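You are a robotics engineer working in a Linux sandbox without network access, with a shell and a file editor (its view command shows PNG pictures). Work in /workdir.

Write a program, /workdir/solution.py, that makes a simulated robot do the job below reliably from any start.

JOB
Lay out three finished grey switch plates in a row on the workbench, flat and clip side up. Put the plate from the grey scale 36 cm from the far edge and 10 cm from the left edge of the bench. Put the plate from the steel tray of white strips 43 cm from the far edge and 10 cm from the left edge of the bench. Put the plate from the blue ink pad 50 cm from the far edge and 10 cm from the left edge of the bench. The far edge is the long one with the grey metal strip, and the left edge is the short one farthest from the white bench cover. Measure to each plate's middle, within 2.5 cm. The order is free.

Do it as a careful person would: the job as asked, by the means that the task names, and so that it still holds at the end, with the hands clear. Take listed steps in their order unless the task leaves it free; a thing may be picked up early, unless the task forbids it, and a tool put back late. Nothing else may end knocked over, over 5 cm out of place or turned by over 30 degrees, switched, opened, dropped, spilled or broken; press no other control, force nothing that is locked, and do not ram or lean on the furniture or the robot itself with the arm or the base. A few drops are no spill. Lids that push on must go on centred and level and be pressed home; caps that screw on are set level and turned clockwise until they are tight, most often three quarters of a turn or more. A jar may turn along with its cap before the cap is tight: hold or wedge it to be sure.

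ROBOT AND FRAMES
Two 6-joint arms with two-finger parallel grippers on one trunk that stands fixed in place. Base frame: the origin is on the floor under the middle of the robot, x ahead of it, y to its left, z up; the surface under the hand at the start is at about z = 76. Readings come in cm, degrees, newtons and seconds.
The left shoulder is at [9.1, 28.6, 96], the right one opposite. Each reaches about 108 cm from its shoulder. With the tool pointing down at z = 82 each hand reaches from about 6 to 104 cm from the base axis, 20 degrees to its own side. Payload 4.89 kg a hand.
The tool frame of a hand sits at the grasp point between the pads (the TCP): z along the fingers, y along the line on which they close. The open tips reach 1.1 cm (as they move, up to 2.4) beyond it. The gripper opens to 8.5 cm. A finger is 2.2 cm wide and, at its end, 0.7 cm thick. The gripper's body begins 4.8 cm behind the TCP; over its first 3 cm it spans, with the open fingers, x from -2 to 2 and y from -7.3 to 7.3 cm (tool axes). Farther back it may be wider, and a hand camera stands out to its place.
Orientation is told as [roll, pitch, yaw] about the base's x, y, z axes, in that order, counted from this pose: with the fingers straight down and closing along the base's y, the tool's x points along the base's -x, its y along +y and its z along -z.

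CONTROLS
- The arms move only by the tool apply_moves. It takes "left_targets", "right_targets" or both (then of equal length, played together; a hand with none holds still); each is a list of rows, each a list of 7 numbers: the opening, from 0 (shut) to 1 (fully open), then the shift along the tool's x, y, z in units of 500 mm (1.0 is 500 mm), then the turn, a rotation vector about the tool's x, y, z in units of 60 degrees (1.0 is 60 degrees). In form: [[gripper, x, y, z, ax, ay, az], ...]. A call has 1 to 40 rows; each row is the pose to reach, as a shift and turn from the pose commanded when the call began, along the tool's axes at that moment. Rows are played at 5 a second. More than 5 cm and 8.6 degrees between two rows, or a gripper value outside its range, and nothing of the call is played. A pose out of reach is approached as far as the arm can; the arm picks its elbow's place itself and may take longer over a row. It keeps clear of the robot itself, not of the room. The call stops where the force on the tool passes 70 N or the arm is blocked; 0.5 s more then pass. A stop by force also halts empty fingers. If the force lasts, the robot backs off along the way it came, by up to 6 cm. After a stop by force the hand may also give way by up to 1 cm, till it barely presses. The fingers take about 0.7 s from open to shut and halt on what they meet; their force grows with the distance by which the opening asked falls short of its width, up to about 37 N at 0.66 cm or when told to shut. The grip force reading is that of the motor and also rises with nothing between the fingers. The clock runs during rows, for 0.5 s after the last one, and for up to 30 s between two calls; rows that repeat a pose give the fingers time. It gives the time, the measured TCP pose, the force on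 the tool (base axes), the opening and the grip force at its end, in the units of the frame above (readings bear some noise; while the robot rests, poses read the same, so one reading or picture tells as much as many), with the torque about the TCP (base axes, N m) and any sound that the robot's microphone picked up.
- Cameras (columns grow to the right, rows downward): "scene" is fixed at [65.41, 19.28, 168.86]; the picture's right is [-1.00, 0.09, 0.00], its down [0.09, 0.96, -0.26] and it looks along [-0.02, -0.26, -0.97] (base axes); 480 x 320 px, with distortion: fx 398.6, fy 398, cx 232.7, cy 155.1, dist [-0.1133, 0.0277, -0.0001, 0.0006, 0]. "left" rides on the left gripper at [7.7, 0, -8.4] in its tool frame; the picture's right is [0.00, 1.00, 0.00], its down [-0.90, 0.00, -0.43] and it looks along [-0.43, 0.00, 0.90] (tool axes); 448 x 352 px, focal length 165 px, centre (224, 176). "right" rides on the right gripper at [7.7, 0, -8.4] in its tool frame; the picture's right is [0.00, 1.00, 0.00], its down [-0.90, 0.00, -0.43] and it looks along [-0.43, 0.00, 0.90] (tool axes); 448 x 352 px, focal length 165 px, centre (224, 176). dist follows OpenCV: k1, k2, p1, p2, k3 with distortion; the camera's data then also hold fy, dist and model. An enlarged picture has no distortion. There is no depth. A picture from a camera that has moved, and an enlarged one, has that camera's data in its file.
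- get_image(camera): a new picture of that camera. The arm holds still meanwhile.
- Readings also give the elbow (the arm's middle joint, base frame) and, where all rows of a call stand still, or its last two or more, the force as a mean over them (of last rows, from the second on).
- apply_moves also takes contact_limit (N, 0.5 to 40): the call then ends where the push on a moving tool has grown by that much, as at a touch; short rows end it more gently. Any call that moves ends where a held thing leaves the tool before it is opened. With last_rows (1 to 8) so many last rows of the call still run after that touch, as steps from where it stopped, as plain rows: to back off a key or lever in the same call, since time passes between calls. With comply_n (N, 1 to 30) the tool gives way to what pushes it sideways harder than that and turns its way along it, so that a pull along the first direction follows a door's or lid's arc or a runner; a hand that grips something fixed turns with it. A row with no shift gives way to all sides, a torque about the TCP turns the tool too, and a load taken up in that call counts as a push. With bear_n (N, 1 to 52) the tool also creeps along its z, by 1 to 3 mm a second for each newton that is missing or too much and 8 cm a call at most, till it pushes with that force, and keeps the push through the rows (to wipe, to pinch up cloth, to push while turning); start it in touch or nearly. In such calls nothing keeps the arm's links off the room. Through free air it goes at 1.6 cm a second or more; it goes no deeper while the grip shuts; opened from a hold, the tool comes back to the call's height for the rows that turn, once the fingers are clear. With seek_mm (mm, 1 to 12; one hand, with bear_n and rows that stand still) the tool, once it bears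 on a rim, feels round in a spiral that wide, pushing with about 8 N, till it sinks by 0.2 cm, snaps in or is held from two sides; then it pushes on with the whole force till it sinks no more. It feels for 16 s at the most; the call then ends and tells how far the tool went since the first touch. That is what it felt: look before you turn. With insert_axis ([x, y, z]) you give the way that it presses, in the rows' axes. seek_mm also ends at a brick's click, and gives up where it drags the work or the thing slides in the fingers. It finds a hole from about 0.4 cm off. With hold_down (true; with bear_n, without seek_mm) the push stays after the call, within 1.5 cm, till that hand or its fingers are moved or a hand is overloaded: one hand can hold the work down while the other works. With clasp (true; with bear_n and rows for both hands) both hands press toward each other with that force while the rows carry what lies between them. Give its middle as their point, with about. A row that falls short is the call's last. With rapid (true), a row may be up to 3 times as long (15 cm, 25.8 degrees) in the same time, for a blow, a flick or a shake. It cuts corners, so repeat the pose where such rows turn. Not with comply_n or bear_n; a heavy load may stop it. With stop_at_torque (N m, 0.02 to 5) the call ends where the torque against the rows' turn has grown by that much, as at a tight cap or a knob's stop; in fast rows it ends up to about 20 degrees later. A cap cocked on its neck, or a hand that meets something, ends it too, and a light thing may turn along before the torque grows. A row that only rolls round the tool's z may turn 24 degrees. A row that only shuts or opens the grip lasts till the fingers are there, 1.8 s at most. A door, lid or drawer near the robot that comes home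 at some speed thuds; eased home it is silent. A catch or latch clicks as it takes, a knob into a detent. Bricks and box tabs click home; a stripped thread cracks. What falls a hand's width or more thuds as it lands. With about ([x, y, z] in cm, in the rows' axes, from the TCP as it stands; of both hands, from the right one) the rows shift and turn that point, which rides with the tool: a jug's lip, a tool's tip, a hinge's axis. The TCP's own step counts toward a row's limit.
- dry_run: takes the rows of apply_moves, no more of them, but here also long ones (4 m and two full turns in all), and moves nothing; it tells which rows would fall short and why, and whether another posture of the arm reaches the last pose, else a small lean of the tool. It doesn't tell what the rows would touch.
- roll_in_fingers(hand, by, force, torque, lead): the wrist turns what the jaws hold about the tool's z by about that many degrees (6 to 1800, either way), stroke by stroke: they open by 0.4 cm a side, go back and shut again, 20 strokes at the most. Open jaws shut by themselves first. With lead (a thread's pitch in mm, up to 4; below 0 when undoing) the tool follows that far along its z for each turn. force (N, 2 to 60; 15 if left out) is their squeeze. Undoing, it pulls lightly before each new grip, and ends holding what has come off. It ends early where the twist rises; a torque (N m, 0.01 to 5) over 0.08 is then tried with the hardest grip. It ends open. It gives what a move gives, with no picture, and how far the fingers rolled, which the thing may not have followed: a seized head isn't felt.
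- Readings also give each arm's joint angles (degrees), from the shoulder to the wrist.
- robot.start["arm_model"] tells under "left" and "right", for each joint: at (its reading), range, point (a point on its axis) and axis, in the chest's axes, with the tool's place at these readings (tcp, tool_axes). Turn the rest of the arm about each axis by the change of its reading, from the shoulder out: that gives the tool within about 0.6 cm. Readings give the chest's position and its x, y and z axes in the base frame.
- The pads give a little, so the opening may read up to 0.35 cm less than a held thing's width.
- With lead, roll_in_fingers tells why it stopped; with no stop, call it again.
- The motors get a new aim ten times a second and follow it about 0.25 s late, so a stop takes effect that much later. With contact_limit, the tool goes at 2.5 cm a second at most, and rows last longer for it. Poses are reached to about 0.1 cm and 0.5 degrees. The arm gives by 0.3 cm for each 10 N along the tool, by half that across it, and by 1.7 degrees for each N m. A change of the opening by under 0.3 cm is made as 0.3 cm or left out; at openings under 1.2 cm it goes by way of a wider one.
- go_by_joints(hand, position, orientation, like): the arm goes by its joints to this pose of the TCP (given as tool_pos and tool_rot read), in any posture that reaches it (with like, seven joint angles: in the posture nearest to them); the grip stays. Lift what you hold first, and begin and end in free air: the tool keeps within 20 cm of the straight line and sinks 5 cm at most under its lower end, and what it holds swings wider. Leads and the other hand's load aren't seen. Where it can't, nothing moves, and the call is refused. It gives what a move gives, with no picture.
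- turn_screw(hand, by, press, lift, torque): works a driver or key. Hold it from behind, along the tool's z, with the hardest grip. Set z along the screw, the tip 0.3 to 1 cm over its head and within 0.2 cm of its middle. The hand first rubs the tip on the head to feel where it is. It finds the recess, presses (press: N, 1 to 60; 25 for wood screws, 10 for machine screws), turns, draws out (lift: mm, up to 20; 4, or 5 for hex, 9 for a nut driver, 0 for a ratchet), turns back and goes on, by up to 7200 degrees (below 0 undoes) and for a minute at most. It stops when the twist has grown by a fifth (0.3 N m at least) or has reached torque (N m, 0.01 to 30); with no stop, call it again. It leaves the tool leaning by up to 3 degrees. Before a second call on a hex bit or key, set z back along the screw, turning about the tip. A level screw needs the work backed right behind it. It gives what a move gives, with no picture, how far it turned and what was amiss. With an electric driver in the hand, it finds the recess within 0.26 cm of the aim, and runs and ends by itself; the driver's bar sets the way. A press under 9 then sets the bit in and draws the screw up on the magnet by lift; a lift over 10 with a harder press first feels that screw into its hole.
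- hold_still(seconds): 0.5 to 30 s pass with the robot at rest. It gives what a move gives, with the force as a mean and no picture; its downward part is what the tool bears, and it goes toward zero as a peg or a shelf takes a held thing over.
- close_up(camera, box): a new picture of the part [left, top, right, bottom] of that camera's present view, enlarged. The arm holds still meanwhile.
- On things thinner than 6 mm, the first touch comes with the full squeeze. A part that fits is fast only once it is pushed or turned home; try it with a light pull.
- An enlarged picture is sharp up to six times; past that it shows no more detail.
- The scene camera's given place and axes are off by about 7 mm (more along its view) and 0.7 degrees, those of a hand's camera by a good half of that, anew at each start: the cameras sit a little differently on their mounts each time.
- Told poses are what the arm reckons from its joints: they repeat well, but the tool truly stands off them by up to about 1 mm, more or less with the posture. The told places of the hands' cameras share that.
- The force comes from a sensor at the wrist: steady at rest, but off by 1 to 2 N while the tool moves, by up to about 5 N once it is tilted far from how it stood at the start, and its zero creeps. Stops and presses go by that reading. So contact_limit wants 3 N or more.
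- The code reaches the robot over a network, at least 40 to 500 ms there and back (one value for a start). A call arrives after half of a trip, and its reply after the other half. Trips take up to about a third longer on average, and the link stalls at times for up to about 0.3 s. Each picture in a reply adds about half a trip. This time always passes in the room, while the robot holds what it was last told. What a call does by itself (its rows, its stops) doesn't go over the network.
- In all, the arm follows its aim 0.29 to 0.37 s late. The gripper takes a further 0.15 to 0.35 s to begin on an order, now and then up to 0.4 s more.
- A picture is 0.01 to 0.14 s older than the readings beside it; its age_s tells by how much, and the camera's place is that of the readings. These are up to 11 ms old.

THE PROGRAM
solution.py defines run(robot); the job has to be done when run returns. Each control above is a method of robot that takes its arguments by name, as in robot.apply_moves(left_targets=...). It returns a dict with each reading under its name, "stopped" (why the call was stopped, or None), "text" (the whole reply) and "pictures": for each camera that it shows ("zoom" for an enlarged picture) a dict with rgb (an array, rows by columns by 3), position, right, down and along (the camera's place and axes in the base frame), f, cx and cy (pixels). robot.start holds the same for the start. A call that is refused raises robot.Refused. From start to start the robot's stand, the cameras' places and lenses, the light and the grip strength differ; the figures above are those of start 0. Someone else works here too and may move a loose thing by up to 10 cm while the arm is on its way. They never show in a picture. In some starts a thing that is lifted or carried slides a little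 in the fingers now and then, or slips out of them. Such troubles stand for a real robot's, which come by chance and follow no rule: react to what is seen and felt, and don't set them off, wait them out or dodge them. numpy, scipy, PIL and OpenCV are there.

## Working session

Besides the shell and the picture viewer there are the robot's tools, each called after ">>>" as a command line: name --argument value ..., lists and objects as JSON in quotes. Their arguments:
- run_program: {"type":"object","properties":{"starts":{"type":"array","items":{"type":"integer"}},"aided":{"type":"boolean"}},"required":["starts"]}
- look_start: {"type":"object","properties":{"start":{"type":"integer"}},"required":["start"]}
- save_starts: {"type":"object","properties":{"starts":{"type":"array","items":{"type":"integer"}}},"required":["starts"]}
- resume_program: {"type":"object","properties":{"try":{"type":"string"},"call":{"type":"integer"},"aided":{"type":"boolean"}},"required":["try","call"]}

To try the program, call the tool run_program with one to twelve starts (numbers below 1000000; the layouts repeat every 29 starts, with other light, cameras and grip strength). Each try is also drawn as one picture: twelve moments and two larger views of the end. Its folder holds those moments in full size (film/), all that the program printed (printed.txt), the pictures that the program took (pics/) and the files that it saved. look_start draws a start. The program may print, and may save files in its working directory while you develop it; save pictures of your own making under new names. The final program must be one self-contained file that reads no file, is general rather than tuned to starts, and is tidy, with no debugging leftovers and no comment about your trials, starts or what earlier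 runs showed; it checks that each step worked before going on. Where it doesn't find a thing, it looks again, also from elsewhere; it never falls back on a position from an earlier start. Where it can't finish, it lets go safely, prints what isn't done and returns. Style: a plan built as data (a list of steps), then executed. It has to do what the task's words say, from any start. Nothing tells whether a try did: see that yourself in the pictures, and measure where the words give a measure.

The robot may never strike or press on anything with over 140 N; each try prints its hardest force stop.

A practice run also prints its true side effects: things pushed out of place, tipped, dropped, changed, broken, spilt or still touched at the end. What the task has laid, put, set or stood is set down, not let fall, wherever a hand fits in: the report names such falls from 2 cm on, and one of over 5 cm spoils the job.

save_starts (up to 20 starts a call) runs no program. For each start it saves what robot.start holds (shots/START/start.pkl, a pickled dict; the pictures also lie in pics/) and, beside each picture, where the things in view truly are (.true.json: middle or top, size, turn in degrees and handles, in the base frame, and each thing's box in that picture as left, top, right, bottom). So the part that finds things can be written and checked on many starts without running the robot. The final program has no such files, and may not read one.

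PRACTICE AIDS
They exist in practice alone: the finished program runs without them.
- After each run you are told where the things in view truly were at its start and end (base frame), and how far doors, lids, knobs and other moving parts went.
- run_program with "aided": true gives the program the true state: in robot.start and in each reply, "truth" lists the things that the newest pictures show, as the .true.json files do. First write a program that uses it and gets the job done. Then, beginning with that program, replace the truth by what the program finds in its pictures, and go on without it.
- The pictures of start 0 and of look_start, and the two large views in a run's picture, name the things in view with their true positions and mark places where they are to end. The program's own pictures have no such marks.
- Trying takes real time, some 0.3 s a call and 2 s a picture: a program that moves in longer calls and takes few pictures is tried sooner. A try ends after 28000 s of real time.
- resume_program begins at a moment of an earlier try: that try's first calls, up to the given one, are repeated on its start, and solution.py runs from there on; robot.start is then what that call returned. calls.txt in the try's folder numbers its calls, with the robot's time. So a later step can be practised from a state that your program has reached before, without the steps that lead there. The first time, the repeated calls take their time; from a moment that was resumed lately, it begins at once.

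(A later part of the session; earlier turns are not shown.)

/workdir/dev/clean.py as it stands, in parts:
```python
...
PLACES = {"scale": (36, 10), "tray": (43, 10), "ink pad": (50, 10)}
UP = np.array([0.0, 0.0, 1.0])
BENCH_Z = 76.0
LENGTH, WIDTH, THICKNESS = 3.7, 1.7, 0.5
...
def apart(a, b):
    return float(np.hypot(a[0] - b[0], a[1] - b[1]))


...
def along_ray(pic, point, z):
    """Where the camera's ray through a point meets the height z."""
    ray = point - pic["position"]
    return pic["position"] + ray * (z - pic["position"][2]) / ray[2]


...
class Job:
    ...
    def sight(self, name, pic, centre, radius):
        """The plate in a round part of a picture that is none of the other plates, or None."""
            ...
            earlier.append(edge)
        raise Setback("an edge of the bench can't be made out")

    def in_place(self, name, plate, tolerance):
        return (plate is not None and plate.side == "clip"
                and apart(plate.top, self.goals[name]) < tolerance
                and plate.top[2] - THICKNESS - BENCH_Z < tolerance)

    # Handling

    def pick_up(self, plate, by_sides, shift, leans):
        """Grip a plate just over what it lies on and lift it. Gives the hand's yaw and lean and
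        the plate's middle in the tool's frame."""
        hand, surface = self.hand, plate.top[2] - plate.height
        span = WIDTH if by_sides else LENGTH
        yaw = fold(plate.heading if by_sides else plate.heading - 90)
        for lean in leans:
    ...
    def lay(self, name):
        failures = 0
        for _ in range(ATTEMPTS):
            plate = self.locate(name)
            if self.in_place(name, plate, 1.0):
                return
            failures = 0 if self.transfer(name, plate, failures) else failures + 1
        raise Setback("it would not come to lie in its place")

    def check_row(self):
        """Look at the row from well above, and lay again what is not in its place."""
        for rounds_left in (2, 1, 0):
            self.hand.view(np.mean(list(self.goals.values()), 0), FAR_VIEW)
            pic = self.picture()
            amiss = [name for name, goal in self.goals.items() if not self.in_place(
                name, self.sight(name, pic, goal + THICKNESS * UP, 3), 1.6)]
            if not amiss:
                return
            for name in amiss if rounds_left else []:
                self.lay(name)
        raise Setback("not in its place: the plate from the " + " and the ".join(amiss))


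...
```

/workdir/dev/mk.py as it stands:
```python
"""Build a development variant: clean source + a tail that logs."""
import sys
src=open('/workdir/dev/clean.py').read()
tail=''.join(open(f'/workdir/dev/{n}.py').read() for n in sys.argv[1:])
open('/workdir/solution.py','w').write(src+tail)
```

View /workdir/runs/008_start0/film.png

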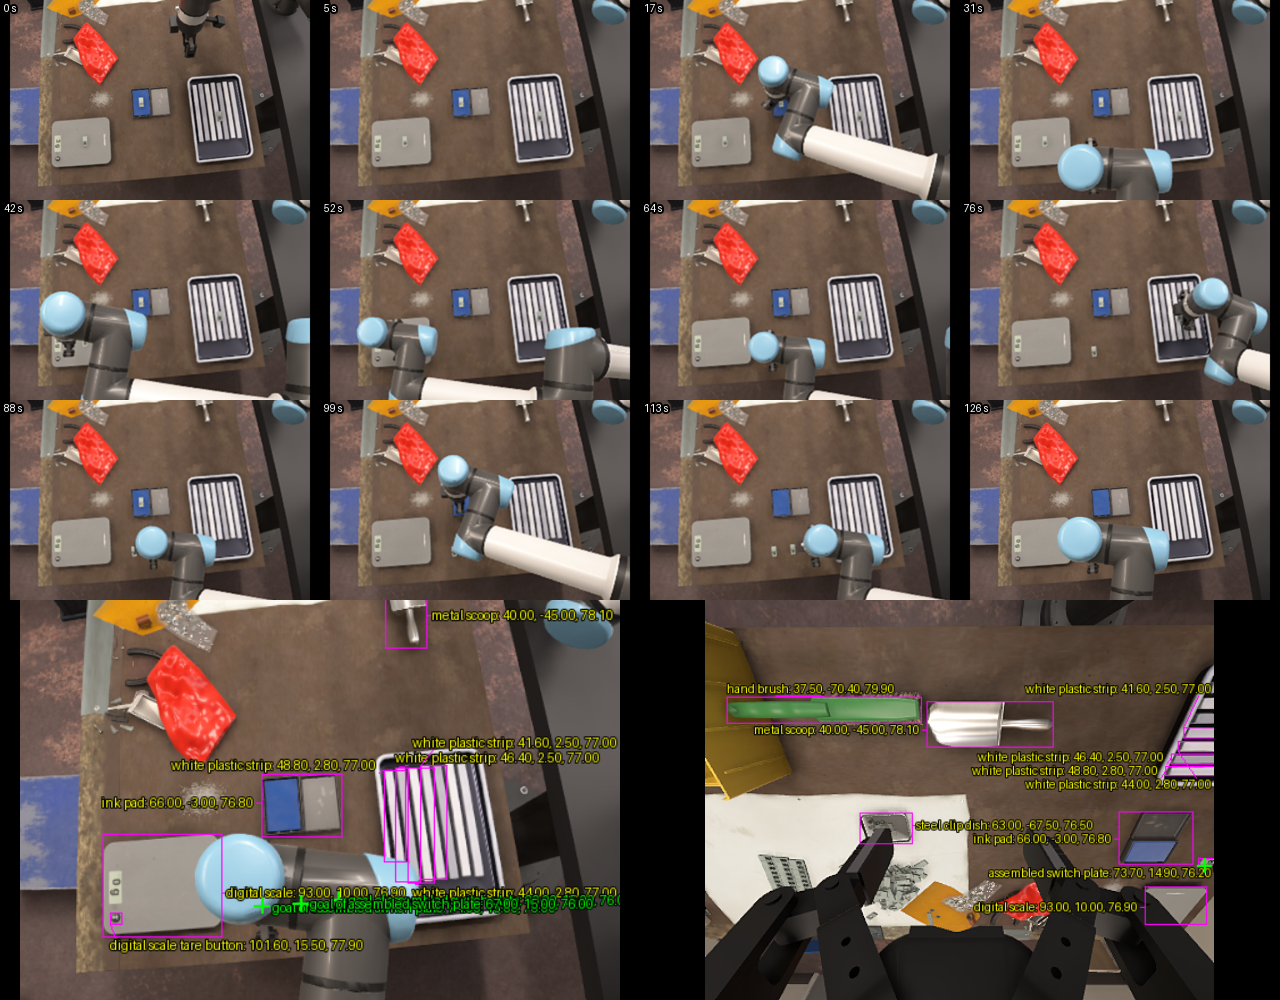

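```bash
cd /workdir && cut -c1-230 runs/008_start0/notes.txt | grep -v " move(" 
```

```text
0.0 examine(scene,P([68.8, -3.4, 78.0],90,clip)) -> P([68.8, -3.27, 78.0],90,clip) @[60.99, 40.97, 102.7] [0.0, 0.0, 0.0] o=8.53 F=[0.0, 0.0, 0.0] 
0.0 examine(scene,P([40.2, 4.6, 78.0],90,clip)) -> P([40.15, 4.65, 78.0],90,clip) @[60.99, 40.97, 102.7] [0.0, 0.0, 0.0] o=8.53 F=[0.0, 0.0, 0.0] 
0.0 examine(scene,P([90.4, 9.6, 78.0],90,clip)) -> P([90.4, 9.63, 78.0],89,clip) @[60.99, 40.97, 102.7] [0.0, 0.0, 0.0] o=8.53 F=[0.0, 0.0, 0.0] 
8.8 examine(left,P([69.6, -3.27, 78.0],90,clip)) -> P([69.74, -3.28, 77.63],90,clip) @[73.83, -3.3, 99.99] [0.0, 0.0, 0.0] o=5.52 F=[-0.4, -0.6, -1.1] 
11.8 examine(left,P([69.34, -3.08, 77.63],90,clip)) -> P([69.72, -3.13, 77.2],90,clip) @[69.71, -3.25, 83.67] [0.0, 0.0, 0.0] o=5.52 F=[-0.6, 0.0, 0.1] 
11.8 locate(ink pad) -> P([69.72, -3.13, 77.2],90,clip) @[69.71, -3.25, 83.67] [0.0, 0.0, 0.0] o=5.52 F=[-0.6, 0.0, 0.1] 
14.0 examine(left,P([69.72, -3.13, 77.2],90,clip)) -> P([69.72, -3.12, 77.2],90,clip) @[69.71, -3.14, 83.2] [0.0, 0.0, 0.0] o=5.52 F=[-0.4, -0.2, -0.4] 
17.3 examine(left,P([69.52, -2.93, 77.2],90,clip)) -> P([69.65, -3.14, 77.11],90,clip) @[69.69, -3.12, 83.14] [-0.1, 0.0, -49.9] o=5.52 F=[-0.7, -0.6, -0.5] 
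20.7 examine(left,P([69.32, -3.13, 77.2],90,clip)) -> P([69.42, -3.12, 77.33],91,clip) @[72.26, -3.12, 82.7] [0.2, 24.8, -0.1] o=5.52 F=[0.9, -0.3, -0.1] 
24.1 examine(left,P([69.72, -3.13, 77.2],90,clip)) -> P([69.9, -2.9, 76.96],90,clip) @[69.78, -3.16, 83.22] [-0.1, -0.1, 50.2] o=5.52 F=[0.2, -0.3, -0.5] 
27.5 examine(left,P([69.92, -3.13, 77.2],90,clip)) -> P([69.96, -3.1, 77.25],90,clip) @[67.61, -3.13, 82.88] [-0.3, -19.9, 0.1] o=5.52 F=[-0.3, -0.2, 0.5] 
33.0 measure_edge(90) -> ([66.61, 24.83, 76.0],90.50) @[71.78, 14.58, 98.52] [0.2, 0.2, -0.2] o=5.52 F=[-0.1, 0.6, 0.3] 
39.5 measure_edge(0) -> ([109.9, 3.94, 76.0],0.50) @[90.99, 3.85, 98.66] [0.1, -23.7, 0.2] o=5.52 F=[-1.2, 0.4, 0.8] 
42.0 examine(left,P([91.2, 9.83, 78.0],90,clip)) -> P([91.29, 9.83, 78.39],90,clip) @[89.22, 9.64, 100.53] [-0.1, -16.3, -0.2] o=5.52 F=[-0.4, -0.4, 0.6] 
45.0 examine(left,P([91.09, 10.03, 78.39],90,clip)) -> P([91.28, 10.02, 78.3],90,clip) @[91.25, 9.76, 84.34] [0.0, 0.3, 0.1] o=5.52 F=[-0.8, -1.0, 0.0] 
45.0 locate(scale) -> P([91.28, 10.02, 78.3],90,clip) @[91.25, 9.76, 84.34] [0.0, 0.3, 0.1] o=5.52 F=[-0.8, -1.0, 0.0] 
51.2 feel_down(77.80) -> 77.79 @[91.26, 10.03, 79.83] [0.0, -0.2, 0.1] o=5.52 F=[-1.0, -0.6, 0.1] stopped in row 16 (left hand): the force on the to
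54.6 set_gap(2.80) -> None @[91.26, 10.01, 80.16] [0.0, -0.2, 0.1] o=3.72 F=[-0.1, -0.5, 0.1] 
56.0 pick_up(P([91.28, 10.02, 78.3],90,clip),False,0.00,(0,-8,-16,-24,-32,-40)) -> (0.00,0,[-0.02, 0.0, 2.11]) @[91.35, 10.01, 82.03] [0.0, 0.3, -0.4] o=3.72 F=[-0.7, -0.3, -0.4] 
62.7 feel_down(76.00) -> 76.04 @[73.77, 14.87, 78.36] [-0.1, 0.0, 0.5] o=3.72 F=[-0.6, -1.0, 0.9] stopped in row 17 (left hand): the force on the to
64.3 set_gap(5.50) -> None @[73.77, 14.87, 78.35] [-0.1, 0.0, 0.5] o=5.49 F=[0.1, -1.0, -0.1] 
65.7 transfer(scale,P([91.28, 10.02, 78.3],90,clip),0) -> True @[73.73, 14.87, 82.36] [-0.1, 0.0, 0.5] o=5.49 F=[-0.5, -0.5, 0.0] 
67.1 examine(left,P([73.8, 14.89, 76.5],90,clip)) -> P([73.71, 14.92, 76.67],91,clip) @[73.84, 14.86, 82.44] [-0.1, 0.0, 0.5] o=5.49 F=[-0.6, -0.3, -0.9] 
67.1 locate(scale) -> P([73.71, 14.92, 76.67],91,clip) @[73.84, 14.86, 82.44] [-0.1, 0.0, 0.5] o=5.49 F=[-0.6, -0.3, -0.9] 
70.9 examine(left,P([40.95, 4.85, 78.0],90,clip)) -> P([41.09, 4.88, 78.06],90,clip) @[45.1, 4.52, 100.02] [0.5, 0.0, 0.1] o=5.49 F=[0.4, -0.5, 0.0] 
74.0 examine(left,P([40.89, 5.08, 78.06],90,clip)) -> P([41.12, 5.03, 78.01],91,clip) @[41.1, 4.8, 84.03] [-0.1, 0.0, 0.1] o=5.49 F=[-0.1, -0.9, -0.5] 
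74.0 locate(tray) -> P([41.12, 5.03, 78.01],91,clip) @[41.1, 4.8, 84.03] [-0.1, 0.0, 0.1] o=5.49 F=[-0.1, -0.9, -0.5] 
80.1 feel_down(77.51) -> 77.57 @[41.19, 5.0, 79.61] [-0.1, 0.0, 1.1] o=5.49 F=[-0.2, -0.4, 1.0] stopped in row 16 (left hand): the force on the to
82.9 set_gap(2.80) -> None @[41.09, 5.1, 80.01] [-0.1, 0.0, 1.1] o=3.69 F=[-0.6, -0.4, 0.7] 
84.3 pick_up(P([41.12, 5.03, 78.01],91,clip),False,0.00,(0,-8,-16,-24,-32,-40)) -> (1.00,0,[-0.03, -0.0, 2.25]) @[41.09, 4.99, 82.0] [-0.1, 0.0, 1.1] o=3.69 F=[-0.6, -0.4, -0.8] 
91.8 feel_down(76.00) -> 76.14 @[66.91, 14.72, 78.47] [0.3, -0.4, 0.0] o=3.69 F=[-0.8, -0.8, 1.4] stopped in row 17 (left hand): the force on the to
93.2 set_gap(5.49) -> None @[66.91, 14.72, 78.47] [0.3, -0.4, 0.0] o=5.49 F=[-0.7, -1.1, 0.1] 
94.7 transfer(tray,P([41.12, 5.03, 78.01],91,clip),0) -> True @[66.84, 14.73, 82.46] [0.3, -0.1, 0.0] o=5.49 F=[-0.4, -1.4, -0.6] 
96.2 examine(left,P([66.8, 14.63, 76.5],90,clip)) -> P([66.74, 14.79, 76.72],90,clip) @[66.84, 14.74, 82.45] [-0.2, 0.0, 0.6] o=5.49 F=[-0.3, -0.9, -0.5] 
96.2 locate(tray) -> P([66.74, 14.79, 76.72],90,clip) @[66.84, 14.74, 82.45] [-0.2, 0.0, 0.6] o=5.49 F=[-0.3, -0.9, -0.5] 
99.1 examine(left,P([69.49, -2.97, 77.94],90,clip)) -> P([69.7, -2.97, 77.93],90,clip) @[69.64, -2.9, 83.94] [0.1, 0.1, 0.1] o=5.49 F=[0.2, 0.0, -0.7] 
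99.1 locate(ink pad) -> P([69.7, -2.97, 77.93],90,clip) @[69.64, -2.9, 83.94] [0.1, 0.1, 0.1] o=5.49 F=[0.2, 0.0, -0.7] 
105.4 feel_down(77.43) -> 77.39 @[69.77, -3.03, 79.43] [0.0, 0.0, 0.1] o=5.49 F=[-0.4, -0.7, 0.4] stopped in row 17 (left hand): the force on the to
108.8 set_gap(2.80) -> None @[69.69, -2.93, 79.72] [0.0, 0.0, 0.1] o=3.69 F=[0.2, -0.4, -1.1] 
110.2 pick_up(P([69.7, -2.97, 77.93],90,clip),False,0.00,(0,-8,-16,-24,-32,-40)) -> (0.00,0,[-0.01, -0.0, 2.04]) @[69.67, -2.94, 82.07] [0.0, 0.0, -0.4] o=3.69 F=[-0.3, -0.6, -0.9] 
117.1 feel_down(76.00) -> 76.00 @[59.74, 14.68, 78.32] [-0.1, -0.1, 0.6] o=3.69 F=[-1.1, 0.4, 0.6] stopped in row 17 (left hand): the force on the to
118.5 set_gap(5.49) -> None @[59.74, 14.68, 78.31] [-0.1, -0.1, 0.6] o=5.49 F=[-1.1, 0.2, 0.3] 
119.9 transfer(ink pad,P([69.7, -2.97, 77.93],90,clip),0) -> True @[59.76, 14.7, 82.34] [-0.1, -0.1, 0.6] o=5.49 F=[-0.3, -0.6, -0.6] 
121.3 examine(left,P([59.6, 14.77, 76.5],90,clip)) -> P([59.7, 14.73, 76.71],91,clip) @[59.78, 14.8, 82.44] [-0.1, -0.1, 0.6] o=5.49 F=[0.3, 0.0, -1.0] 
121.3 locate(ink pad) -> P([59.7, 14.73, 76.71],91,clip) @[59.78, 14.8, 82.44] [-0.1, -0.1, 0.6] o=5.49 F=[0.3, 0.0, -1.0] 
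124.4 examine(left,P([73.8, 14.69, 76.5],90,clip)) -> P([73.35, 14.87, 77.96],91,clip) @[71.85, 14.78, 98.55] [-0.1, -0.1, 0.1] o=5.49 F=[-0.4, -0.7, -0.1] 
124.4 examine(left,P([67.0, 14.43, 76.5],90,clip)) -> P([66.78, 14.68, 77.87],90,clip) @[71.85, 14.78, 98.55] [-0.1, -0.1, 0.1] o=5.49 F=[-0.4, -0.7, -0.1] 
124.4 examine(left,P([59.8, 14.37, 76.5],90,clip)) -> P([60.03, 14.58, 77.78],91,clip) @[71.85, 14.78, 98.55] [-0.1, -0.1, 0.1] o=5.49 F=[-0.4, -0.7, -0.1] 
```

```bash
cd /workdir && python3 - <<'E'
s=open('dev/clean.py').read()
old=s[s.index("    def in_place(self"):s.index("    # Handling")]
new='''    def in_place(self, name, plate):
        return (plate.side == "clip" and apart(plate.top, self.goals[name]) < 1.0
                and plate.top[2] - THICKNESS - BENCH_Z < 0.8)

    def seen_at_goal(self, name, pic):
        """Whether a picture from well above shows a plate at its goal, clip side up."""
        top = self.goals[name] + THICKNESS * UP
        plate = self.sight(name, pic, top, 3)
        return plate and plate.side == "clip" and apart(along_ray(pic, plate.top, top[2]), top) < 1.5

'''
s=s.replace(old,new)
s=s.replace("self.in_place(name, plate, 1.0)","self.in_place(name, plate)")
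old=s[s.index("            amiss = [name for name, goal"):s.index("            if not amiss:")]
s=s.replace(old,"            amiss = [name for name in PLACES if not self.seen_at_goal(name, pic)]\n")
open('dev/clean.py','w').write(s)
E
python3 dev/mk.py trace && python3 -c "import solution"
```

```text
(no output)
```

>>> run_program --starts '[5,8,9,10,12,18,19,20]'

```text
start 5: the program ran to its end; ended at 138 s after 131 calls; force stops 0; side effects: none; picture: runs/009_start5/film.png
truly, at the start (base frame, cm): assembled switch plate middle [91.2, 5.0, 78.0], turned 90.0 degrees; assembled switch plate middle [69.6, -8.0, 77.6], turned 90.0 degrees; assembled switch plate middle [41.0, 0.0, 77.8], turned 90.0 degrees; fitted contact clip middle [69.6, -7.4, 77.7], turned 90.0 degrees; ink pad middle [66.0, -8.0, 76.8], turned 90.0 degrees; red plastic bag middle [87.9, -32.2, 77.4]; small parts tin middle [94.5, -29.9, 76.7], turned 148.0 degrees; white plastic strip middle [48.8, -2.2, 77.0], turned 180.0 degrees; white plastic strip middle [46.4, -2.5, 77.0], turned 180.0 degrees; white plastic strip middle [44.0, -2.2, 77.0], turned 180.0 degrees; pliers handle middle [96.0, -37.8, 76.6], turned to 0.0 degrees (shut 0.0, open 17.0); white plastic strip middle [41.6, -2.5, 77.0], turned 180.0 degrees; plastic sprue middle [100.2, -27.3, 76.2], turned 157.0 degrees; flat-nose pliers middle [93.8, -42.4, 76.6], turned 91.0 degrees; digital scale middle [93.0, 5.0, 76.9], turned 90.0 degrees; bag of contact clips middle [87.6, -51.1, 76.5]
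truly, at the end (base frame, cm): assembled switch plate middle [73.6, 9.8, 76.2], turned 90.0 degrees; workbench top [80.0, -78.0, 76.0], turned 90.0 degrees; assembled switch plate middle [59.8, 9.8, 76.2], turned 90.0 degrees; assembled switch plate middle [66.7, 10.3, 76.2], turned 81.0 degrees; fitted contact clip middle [73.6, 10.4, 76.3], turned 90.0 degrees; fitted contact clip middle [66.8, 10.9, 76.3], turned 81.0 degrees; fitted contact clip middle [59.8, 10.4, 76.3], turned 90.0 degrees; metal scoop middle [40.0, -50.0, 78.1], turned 90.0 degrees; ink pad middle [66.0, -8.0, 76.8], turned 90.0 degrees; digital scale middle [93.0, 5.0, 76.9], turned 90.0 degrees; hand brush middle [37.5, -75.4, 79.9], turned 90.0 degrees; white plastic strip middle [48.8, -2.2, 77.0], turned -180.0 degrees; white plastic strip middle [46.4, -2.5, 77.0], turned -180.0 degrees; digital scale tare button middle [101.6, 10.5, 77.9], slid to -0.0 (shut 0.0, open 0.2); white plastic strip middle [44.0, -2.2, 77.0], turned -180.0 degrees; white plastic strip middle [41.6, -2.5, 77.0], turned 180.0 degrees
truly, parts that move: pliers handle turns from 0 (shut) to 17 (open) degrees: 0 at the start, 0 to 0 on the way, 0 at the end; digital scale tare button slides from 0 (shut) to 2 (open) mm: -0 at the start, -0 to -0 on the way, -0 at the end
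cal [-0.35, 0.21, 0.73] goals ([73.73, 9.81, 76.0],[66.73, 9.86, 76.0],[59.73, 9.9, 76.0]) 89.625

start 8: the program ran to its end; ended at 156 s after 144 calls; force stops 0; side effects: none; picture: runs/009_start8/film.png
truly, at the start (base frame, cm): assembled switch plate middle [91.2, 5.0, 78.0], turned 90.0 degrees; workbench top [80.0, -78.0, 76.0], turned 90.0 degrees; assembled switch plate middle [69.6, -8.0, 77.6], turned 90.0 degrees; assembled switch plate middle [41.0, 0.0, 77.8], turned 90.0 degrees; fitted contact clip middle [69.6, -7.4, 77.7], turned 90.0 degrees; ink pad middle [66.0, -8.0, 76.8], turned 90.0 degrees; red plastic bag middle [87.9, -32.2, 77.4]; small parts tin middle [94.5, -29.9, 76.7], turned 148.0 degrees; white plastic strip middle [48.8, -2.2, 77.0], turned 180.0 degrees; pliers handle middle [96.0, -37.8, 76.6], turned to 0.0 degrees (shut 0.0, open 17.0); white plastic strip middle [46.4, -2.5, 77.0], turned 180.0 degrees; white plastic strip middle [44.0, -2.2, 77.0], turned 180.0 degrees; bag of contact clips middle [87.6, -51.1, 76.5]; white plastic strip middle [41.6, -2.5, 77.0], turned 180.0 degrees; metal scoop middle [40.0, -50.0, 78.1], turned 90.0 degrees; white plastic strip middle [39.2, -2.2, 77.0], turned 180.0 degrees
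truly, at the end (base frame, cm): assembled switch plate middle [73.5, 9.9, 76.2], turned 89.0 degrees; assembled switch plate middle [59.7, 9.9, 76.2], turned 89.0 degrees; assembled switch plate middle [66.7, 9.8, 76.2], turned 89.0 degrees; fitted contact clip middle [73.5, 10.5, 76.3], turned 89.0 degrees; fitted contact clip middle [66.7, 10.4, 76.3], turned 89.0 degrees; fitted contact clip middle [59.7, 10.5, 76.3], turned 89.0 degrees; metal scoop middle [40.0, -50.0, 78.1], turned 90.0 degrees; ink pad middle [66.0, -8.0, 76.8], turned 90.0 degrees; digital scale middle [93.0, 5.0, 76.9], turned 90.0 degrees; hand brush middle [37.5, -75.4, 79.9], turned 90.0 degrees; white plastic strip middle [48.8, -2.2, 77.0], turned -180.0 degrees; white plastic strip middle [46.4, -2.5, 77.0], turned -180.0 degrees; digital scale tare button middle [101.6, 10.5, 77.9], slid to -0.0 (shut 0.0, open 0.2); white plastic strip middle [44.0, -2.2, 77.0], turned -180.0 degrees; white plastic strip middle [41.6, -2.5, 77.0], turned 180.0 degrees; steel tray middle [41.0, 0.0, 77.2], turned 180.0 degrees
truly, parts that move: pliers handle turns from 0 (shut) to 17 (open) degrees: 0 at the start, 0 to 0 on the way, 0 at the end; digital scale tare button slides from 0 (shut) to 2 (open) mm: -0 at the start, -0 to -0 on the way, -0 at the end
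Trying again with the plate from the ink pad: stopped in row 6 (left hand): the held thing left the tool; the commanded pose is now the measured one
cal [-0.35, -0.16, 0.56] goals ([73.65, 9.87, 76.0],[66.65, 9.94, 76.0],[59.65, 10.0, 76.0]) 89.5

start 9: the program ran to its end; ended at 299 s after 203 calls; force stops 0; side effects: none; picture: runs/009_start9/film.png
truly, at the start (base frame, cm): assembled switch plate middle [91.2, 10.0, 78.0], turned 90.0 degrees; workbench top [80.0, -73.0, 76.0], turned 90.0 degrees; assembled switch plate middle [69.6, -3.0, 77.6], turned 90.0 degrees; assembled switch plate middle [41.0, 5.0, 77.8], turned 90.0 degrees; white plastic strip middle [48.8, 2.8, 77.0], turned 180.0 degrees; white plastic strip middle [46.4, 2.5, 77.0], turned 180.0 degrees; ink pad middle [66.0, -3.0, 76.8], turned 90.0 degrees; white plastic strip middle [44.0, 2.8, 77.0], turned 180.0 degrees; white plastic strip middle [41.6, 2.5, 77.0], turned 180.0 degrees; white plastic strip middle [39.2, 2.8, 77.0], turned 180.0 degrees; fitted contact clip middle [41.0, 5.6, 77.9], turned 90.0 degrees; white plastic strip middle [36.8, 2.5, 77.0], turned 180.0 degrees; steel tray middle [41.0, 5.0, 77.2], turned 180.0 degrees; metal scoop middle [40.0, -45.0, 78.1], turned 90.0 degrees; white plastic strip middle [34.4, 2.8, 77.0], turned 180.0 degrees; fitted contact clip middle [91.2, 10.6, 78.1], turned 90.0 degrees
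truly, at the end (base frame, cm): assembled switch plate middle [73.9, 14.9, 76.2], turned 90.0 degrees; assembled switch plate middle [59.9, 15.1, 76.2], turned 90.0 degrees; assembled switch plate middle [67.0, 15.1, 76.2], turned 89.0 degrees; fitted contact clip middle [73.9, 15.5, 76.3], turned 90.0 degrees; fitted contact clip middle [67.0, 15.7, 76.3], turned 89.0 degrees; fitted contact clip middle [59.9, 15.7, 76.3], turned 90.0 degrees; metal scoop middle [40.0, -45.0, 78.1], turned 90.0 degrees; ink pad middle [66.0, -3.0, 76.8], turned 90.0 degrees; hand brush middle [37.5, -70.4, 79.9], turned 90.0 degrees; digital scale middle [93.0, 10.0, 76.9], turned 90.0 degrees; white plastic strip middle [48.8, 2.8, 77.0], turned -180.0 degrees; white plastic strip middle [46.4, 2.5, 77.0], turned -180.0 degrees; digital scale tare button middle [101.6, 15.5, 77.9], slid to -0.0 (shut 0.0, open 0.2); white plastic strip middle [44.0, 2.8, 77.0], turned -180.0 degrees; steel clip dish middle [63.0, -67.5, 76.5], turned 94.0 degrees; white plastic strip middle [41.6, 2.5, 77.0], turned -180.0 degrees
truly, parts that move: digital scale tare button slides from 0 (shut) to 2 (open) mm: -0 at the start, -0 to -0 on the way, -0 at the end
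Trying again with the plate from the tray: stopped in row 11 (left hand): the held thing left the tool; the commanded pose is now the measured one
Trying again with the plate from the tray: stopped in row 12 (left hand): the held thing left the tool; the commanded pose is now the measured one
Trying again with the plate from the tray: stopped in row 4 (left hand): the held thing left the tool; the commanded pose is now the measured one
Trying again with the plate from the tray: stopped in row 4 (left hand): the held thing left the tool; the commanded pose is now the measured one
cal [-0.37, 0.13, -0.19] goals ([73.97, 15.01, 76.0],[66.97, 15.05, 76.0],[59.97, 15.1, 76.0]) 89.625

start 10: the program ran to its end; ended at 113 s after 119 calls; force stops 0; side effects: none; picture: runs/009_start10/film.png
truly, at the start (base frame, cm): assembled switch plate middle [86.2, 5.0, 78.0], turned 90.0 degrees; workbench top [75.0, -78.0, 76.0], turned 90.0 degrees; assembled switch plate middle [64.6, -8.0, 77.6], turned 90.0 degrees; assembled switch plate middle [36.0, 0.0, 77.8], turned 90.0 degrees; fitted contact clip middle [64.6, -7.4, 77.7], turned 90.0 degrees; ink pad middle [61.0, -8.0, 76.8], turned 90.0 degrees; red plastic bag middle [82.9, -32.1, 77.4]; small parts tin middle [89.5, -29.8, 76.7], turned 148.0 degrees; digital scale middle [88.0, 5.0, 76.9], turned 90.0 degrees; white plastic strip middle [43.8, -2.2, 77.0], turned -180.0 degrees; white plastic strip middle [41.4, -2.5, 77.0], turned -180.0 degrees; plastic sprue middle [96.8, -29.1, 76.2], turned 172.0 degrees; pliers handle middle [91.0, -37.8, 76.6], turned to 0.0 degrees (shut 0.0, open 17.0); plastic sprue middle [96.6, -32.0, 76.2], turned -177.0 degrees; plastic sprue middle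 [97.8, -30.5, 76.3], turned 169.0 degrees; white plastic strip middle [39.0, -2.2, 77.0], turned -180.0 degrees
truly, at the end (base frame, cm): assembled switch plate middle [68.8, 10.0, 76.2], turned 90.0 degrees; workbench top [75.0, -78.0, 76.0], turned 90.0 degrees; assembled switch plate middle [54.9, 10.1, 76.2], turned 90.0 degrees; assembled switch plate middle [61.8, 10.1, 76.2], turned 90.0 degrees; fitted contact clip middle [68.8, 10.6, 76.3], turned 90.0 degrees; fitted contact clip middle [61.8, 10.7, 76.3], turned 90.0 degrees; fitted contact clip middle [54.9, 10.7, 76.3], turned 90.0 degrees; ink pad middle [61.0, -8.0, 76.8], turned 90.0 degrees; metal scoop middle [35.0, -50.0, 78.1], turned 90.0 degrees; digital scale middle [88.0, 5.0, 76.9], turned 90.0 degrees; white plastic strip middle [43.8, -2.2, 77.0], turned -180.0 degrees; hand brush middle [32.5, -75.4, 79.9], turned 90.0 degrees; white plastic strip middle [41.4, -2.5, 77.0], turned -180.0 degrees; digital scale tare button middle [96.6, 10.5, 77.9], slid to -0.0 (shut 0.0, open 0.2); white plastic strip middle [39.0, -2.2, 77.0], turned -180.0 degrees; steel clip dish middle [58.0, -72.5, 76.5], turned 94.0 degrees
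truly, parts that move: pliers handle turns from 0 (shut) to 17 (open) degrees: 0 at the start, 0 to 0 on the way, 0 at the end; digital scale tare button slides from 0 (shut) to 2 (open) mm: -0 at the start, -0 to -0 on the way, -0 at the end
cal [0.42, -0.16, -0.08] goals ([68.87, 9.97, 76.0],[61.87, 10.02, 76.0],[54.87, 10.06, 76.0]) 89.625

start 12: the program ran to its end; ended at 129 s after 122 calls; force stops 0; side effects: none; picture: runs/009_start12/film.png
truly, at the start (base frame, cm): assembled switch plate middle [91.2, 10.0, 78.0], turned 90.0 degrees; assembled switch plate middle [69.6, -3.0, 77.6], turned 90.0 degrees; assembled switch plate middle [41.0, 5.0, 77.8], turned 90.0 degrees; fitted contact clip middle [69.6, -2.4, 77.7], turned 90.0 degrees; ink pad middle [66.0, -3.0, 76.8], turned 90.0 degrees; white plastic strip middle [48.8, 2.8, 77.0], turned -180.0 degrees; white plastic strip middle [46.4, 2.5, 77.0], turned -180.0 degrees; white plastic strip middle [44.0, 2.8, 77.0], turned -180.0 degrees; white plastic strip middle [41.6, 2.5, 77.0], turned -180.0 degrees; fitted contact clip middle [41.0, 5.6, 77.9], turned 90.0 degrees; white plastic strip middle [39.2, 2.8, 77.0], turned -180.0 degrees; red plastic bag middle [87.9, -27.1, 77.4]; steel tray middle [41.0, 5.0, 77.2], turned -180.0 degrees; white plastic strip middle [36.8, 2.5, 77.0], turned -180.0 degrees; white plastic strip middle [34.4, 2.8, 77.0], turned -180.0 degrees; small parts tin middle [94.5, -24.8, 76.7], turned 148.0 degrees
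truly, at the end (base frame, cm): assembled switch plate middle [73.9, 14.9, 76.2], turned 90.0 degrees; assembled switch plate middle [59.9, 15.2, 76.2], turned 90.0 degrees; assembled switch plate middle [66.9, 15.1, 76.2], turned 90.0 degrees; fitted contact clip middle [73.9, 15.5, 76.3], turned 90.0 degrees; fitted contact clip middle [66.9, 15.7, 76.3], turned 90.0 degrees; fitted contact clip middle [59.9, 15.8, 76.3], turned 90.0 degrees; metal scoop middle [40.0, -45.0, 78.1], turned 90.0 degrees; ink pad middle [66.0, -3.0, 76.8], turned 90.0 degrees; hand brush middle [37.5, -70.4, 79.9], turned 90.0 degrees; digital scale middle [93.0, 10.0, 76.9], turned 90.0 degrees; white plastic strip middle [48.8, 2.8, 77.0], turned -180.0 degrees; white plastic strip middle [46.4, 2.5, 77.0], turned -180.0 degrees; digital scale tare button middle [101.6, 15.5, 77.9], slid to -0.0 (shut 0.0, open 0.2); white plastic strip middle [44.0, 2.8, 77.0], turned -180.0 degrees; steel clip dish middle [63.0, -67.5, 76.5], turned 94.0 degrees; white plastic strip middle [41.6, 2.5, 77.0], turned -180.0 degrees
truly, parts that move: digital scale tare button slides from 0 (shut) to 2 (open) mm: -0 at the start, -0 to -0 on the way, -0 at the end
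cal [0.04, 0.07, 0.21] goals ([73.92, 15.03, 76.0],[66.92, 15.1, 76.0],[59.92, 15.18, 76.0]) 89.375

start 18: the program ran to its end; ended at 116 s after 122 calls; force stops 0; side effects: none; picture: runs/009_start18/film.png
truly, at the start (base frame, cm): assembled switch plate middle [91.2, 10.0, 78.0], turned 90.0 degrees; workbench top [80.0, -73.0, 76.0], turned 90.0 degrees; assembled switch plate middle [69.6, -3.0, 77.6], turned 90.0 degrees; assembled switch plate middle [41.0, 5.0, 77.8], turned 90.0 degrees; ink pad middle [66.0, -3.0, 76.8], turned 90.0 degrees; white plastic strip middle [48.8, 2.8, 77.0], turned 180.0 degrees; fitted contact clip middle [41.0, 5.6, 77.9], turned 90.0 degrees; white plastic strip middle [46.4, 2.5, 77.0], turned 180.0 degrees; white plastic strip middle [44.0, 2.8, 77.0], turned 180.0 degrees; steel tray middle [41.0, 5.0, 77.2], turned 180.0 degrees; white plastic strip middle [41.6, 2.5, 77.0], turned 180.0 degrees; white plastic strip middle [39.2, 2.8, 77.0], turned 180.0 degrees; white plastic strip middle [36.8, 2.5, 77.0], turned 180.0 degrees; white plastic strip middle [34.4, 2.8, 77.0], turned 180.0 degrees; red plastic bag middle [87.9, -27.2, 77.4]
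truly, at the end (base frame, cm): assembled switch plate middle [73.9, 14.9, 76.2], turned 90.0 degrees; workbench top [80.0, -73.0, 76.0], turned 90.0 degrees; assembled switch plate middle [59.9, 14.9, 76.2], turned 90.0 degrees; assembled switch plate middle [66.9, 14.8, 76.2], turned 90.0 degrees; fitted contact clip middle [73.9, 15.5, 76.3], turned 90.0 degrees; fitted contact clip middle [66.9, 15.4, 76.3], turned 90.0 degrees; fitted contact clip middle [59.9, 15.5, 76.3], turned 90.0 degrees; metal scoop middle [40.0, -45.0, 78.1], turned 90.0 degrees; ink pad middle [66.0, -3.0, 76.8], turned 90.0 degrees; hand brush middle [37.5, -70.4, 79.9], turned 90.0 degrees; digital scale middle [93.0, 10.0, 76.9], turned 90.0 degrees; white plastic strip middle [48.8, 2.8, 77.0], turned 180.0 degrees; white plastic strip middle [46.4, 2.5, 77.0], turned 180.0 degrees; digital scale tare button middle [101.6, 15.5, 77.9], slid to -0.0 (shut 0.0, open 0.2); white plastic strip middle [44.0, 2.8, 77.0], turned 180.0 degrees; steel clip dish middle [63.0, -67.5, 76.5], turned 94.0 degrees
truly, parts that move: digital scale tare button slides from 0 (shut) to 2 (open) mm: -0 at the start, -0 to -0 on the way, -0 at the end; pliers handle turns from 0 (shut) to 17 (open) degrees: 0 at the start, 0 to 0 on the way, 0 at the end
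cal [-0.06, 0.03, -0.3] goals ([73.96, 14.86, 76.0],[66.96, 14.86, 76.0],[59.96, 14.86, 76.0]) 90.0

start 19: the program ran to its end; ended at 129 s after 119 calls; force stops 0; side effects: none; picture: runs/009_start19/film.png
truly, at the start (base frame, cm): assembled switch plate middle [86.2, 5.0, 78.0], turned 90.0 degrees; assembled switch plate middle [64.6, -8.0, 77.6], turned 90.0 degrees; assembled switch plate middle [36.0, 0.0, 77.8], turned 90.0 degrees; fitted contact clip middle [64.6, -7.4, 77.7], turned 90.0 degrees; ink pad middle [61.0, -8.0, 76.8], turned 90.0 degrees; red plastic bag middle [82.9, -32.2, 77.4]; white plastic strip middle [43.8, -2.2, 77.0], turned 180.0 degrees; white plastic strip middle [41.4, -2.5, 77.0], turned 180.0 degrees; white plastic strip middle [39.0, -2.2, 77.0], turned 180.0 degrees; small parts tin middle [89.5, -29.9, 76.7], turned 148.0 degrees; white plastic strip middle [36.6, -2.5, 77.0], turned 180.0 degrees; digital scale middle [88.0, 5.0, 76.9], turned 90.0 degrees; steel tray middle [36.0, 0.0, 77.2], turned 180.0 degrees; white plastic strip middle [34.2, -2.2, 77.0], turned 180.0 degrees; pliers handle middle [91.0, -37.8, 76.6], turned to 0.0 degrees (shut 0.0, open 17.0); plastic sprue middle [96.8, -29.1, 76.2], turned 172.0 degrees
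truly, at the end (base frame, cm): assembled switch plate middle [69.1, 9.8, 76.2], turned 89.0 degrees; assembled switch plate middle [55.1, 9.9, 76.2], turned 90.0 degrees; assembled switch plate middle [62.0, 9.9, 76.2], turned 90.0 degrees; fitted contact clip middle [69.1, 10.4, 76.3], turned 89.0 degrees; fitted contact clip middle [62.0, 10.5, 76.3], turned 90.0 degrees; fitted contact clip middle [55.1, 10.5, 76.3], turned 90.0 degrees; ink pad middle [61.0, -8.0, 76.8], turned 90.0 degrees; metal scoop middle [35.0, -50.0, 78.1], turned 90.0 degrees; digital scale middle [88.0, 5.0, 76.9], turned 90.0 degrees; white plastic strip middle [43.8, -2.2, 77.0], turned 180.0 degrees; hand brush middle [32.5, -75.4, 79.9], turned 90.0 degrees; white plastic strip middle [41.4, -2.5, 77.0], turned 180.0 degrees; digital scale tare button middle [96.6, 10.5, 77.9], slid to -0.0 (shut 0.0, open 0.2); white plastic strip middle [39.0, -2.2, 77.0], turned 180.0 degrees; steel clip dish middle [58.0, -72.5, 76.5], turned 94.0 degrees; white plastic strip middle [36.6, -2.5, 77.0], turned 180.0 degrees
truly, parts that move: pliers handle turns from 0 (shut) to 17 (open) degrees: 0 at the start, 0 to 0 on the way, 0 at the end; digital scale tare button slides from 0 (shut) to 2 (open) mm: -0 at the start, -0 to -0 on the way, -0 at the end
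cal [0.07, -0.13, 0.3] goals ([69.07, 9.79, 76.0],[62.07, 9.84, 76.0],[55.07, 9.88, 76.0]) 89.625

start 20: the program ran to its end; ended at 131 s after 121 calls; force stops 0; side effects: none; picture: runs/009_start20/film.png
truly, at the start (base frame, cm): assembled switch plate middle [91.2, 5.0, 78.0], turned 90.0 degrees; workbench top [80.0, -78.0, 76.0], turned 90.0 degrees; assembled switch plate middle [69.6, -8.0, 77.6], turned 90.0 degrees; assembled switch plate middle [41.0, 0.0, 77.8], turned 90.0 degrees; ink pad middle [66.0, -8.0, 76.8], turned 90.0 degrees; red plastic bag middle [87.9, -32.2, 77.4]; white plastic strip middle [48.8, -2.2, 77.0], turned 180.0 degrees; white plastic strip middle [46.4, -2.5, 77.0], turned 180.0 degrees; metal scoop middle [40.0, -50.0, 78.1], turned 90.0 degrees; white plastic strip middle [44.0, -2.2, 77.0], turned 180.0 degrees; white plastic strip middle [41.6, -2.5, 77.0], turned 180.0 degrees; small parts tin middle [94.5, -29.9, 76.7], turned 148.0 degrees; white plastic strip middle [39.2, -2.2, 77.0], turned 180.0 degrees; fitted contact clip middle [41.0, 0.6, 77.9], turned 90.0 degrees; steel tray middle [41.0, 0.0, 77.2], turned 180.0 degrees; white plastic strip middle [36.8, -2.5, 77.0], turned 180.0 degrees
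truly, at the end (base frame, cm): assembled switch plate middle [73.7, 10.0, 76.2], turned 89.0 degrees; assembled switch plate middle [59.7, 9.9, 76.2], turned 90.0 degrees; assembled switch plate middle [66.8, 9.9, 76.2], turned 90.0 degrees; fitted contact clip middle [73.7, 10.6, 76.3], turned 89.0 degrees; fitted contact clip middle [66.8, 10.5, 76.3], turned 90.0 degrees; fitted contact clip middle [59.7, 10.5, 76.3], turned 90.0 degrees; metal scoop middle [40.0, -50.0, 78.1], turned 90.0 degrees; ink pad middle [66.0, -8.0, 76.8], turned 90.0 degrees; digital scale middle [93.0, 5.0, 76.9], turned 90.0 degrees; hand brush middle [37.5, -75.4, 79.9], turned 90.0 degrees; white plastic strip middle [48.8, -2.2, 77.0], turned 180.0 degrees; white plastic strip middle [46.4, -2.5, 77.0], turned 180.0 degrees; digital scale tare button middle [101.6, 10.5, 77.9], slid to -0.0 (shut 0.0, open 0.2); white plastic strip middle [44.0, -2.2, 77.0], turned 180.0 degrees; white plastic strip middle [41.6, -2.5, 77.0], turned -180.0 degrees; steel tray middle [41.0, 0.0, 77.2], turned 180.0 degrees
truly, parts that move: digital scale tare button slides from 0 (shut) to 2 (open) mm: -0 at the start, -0 to -0 on the way, -0 at the end
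cal [0.26, 0.17, -0.35] goals ([73.7, 9.96, 76.0],[66.7, 9.99, 76.0],[59.7, 10.02, 76.0]) 89.75
```

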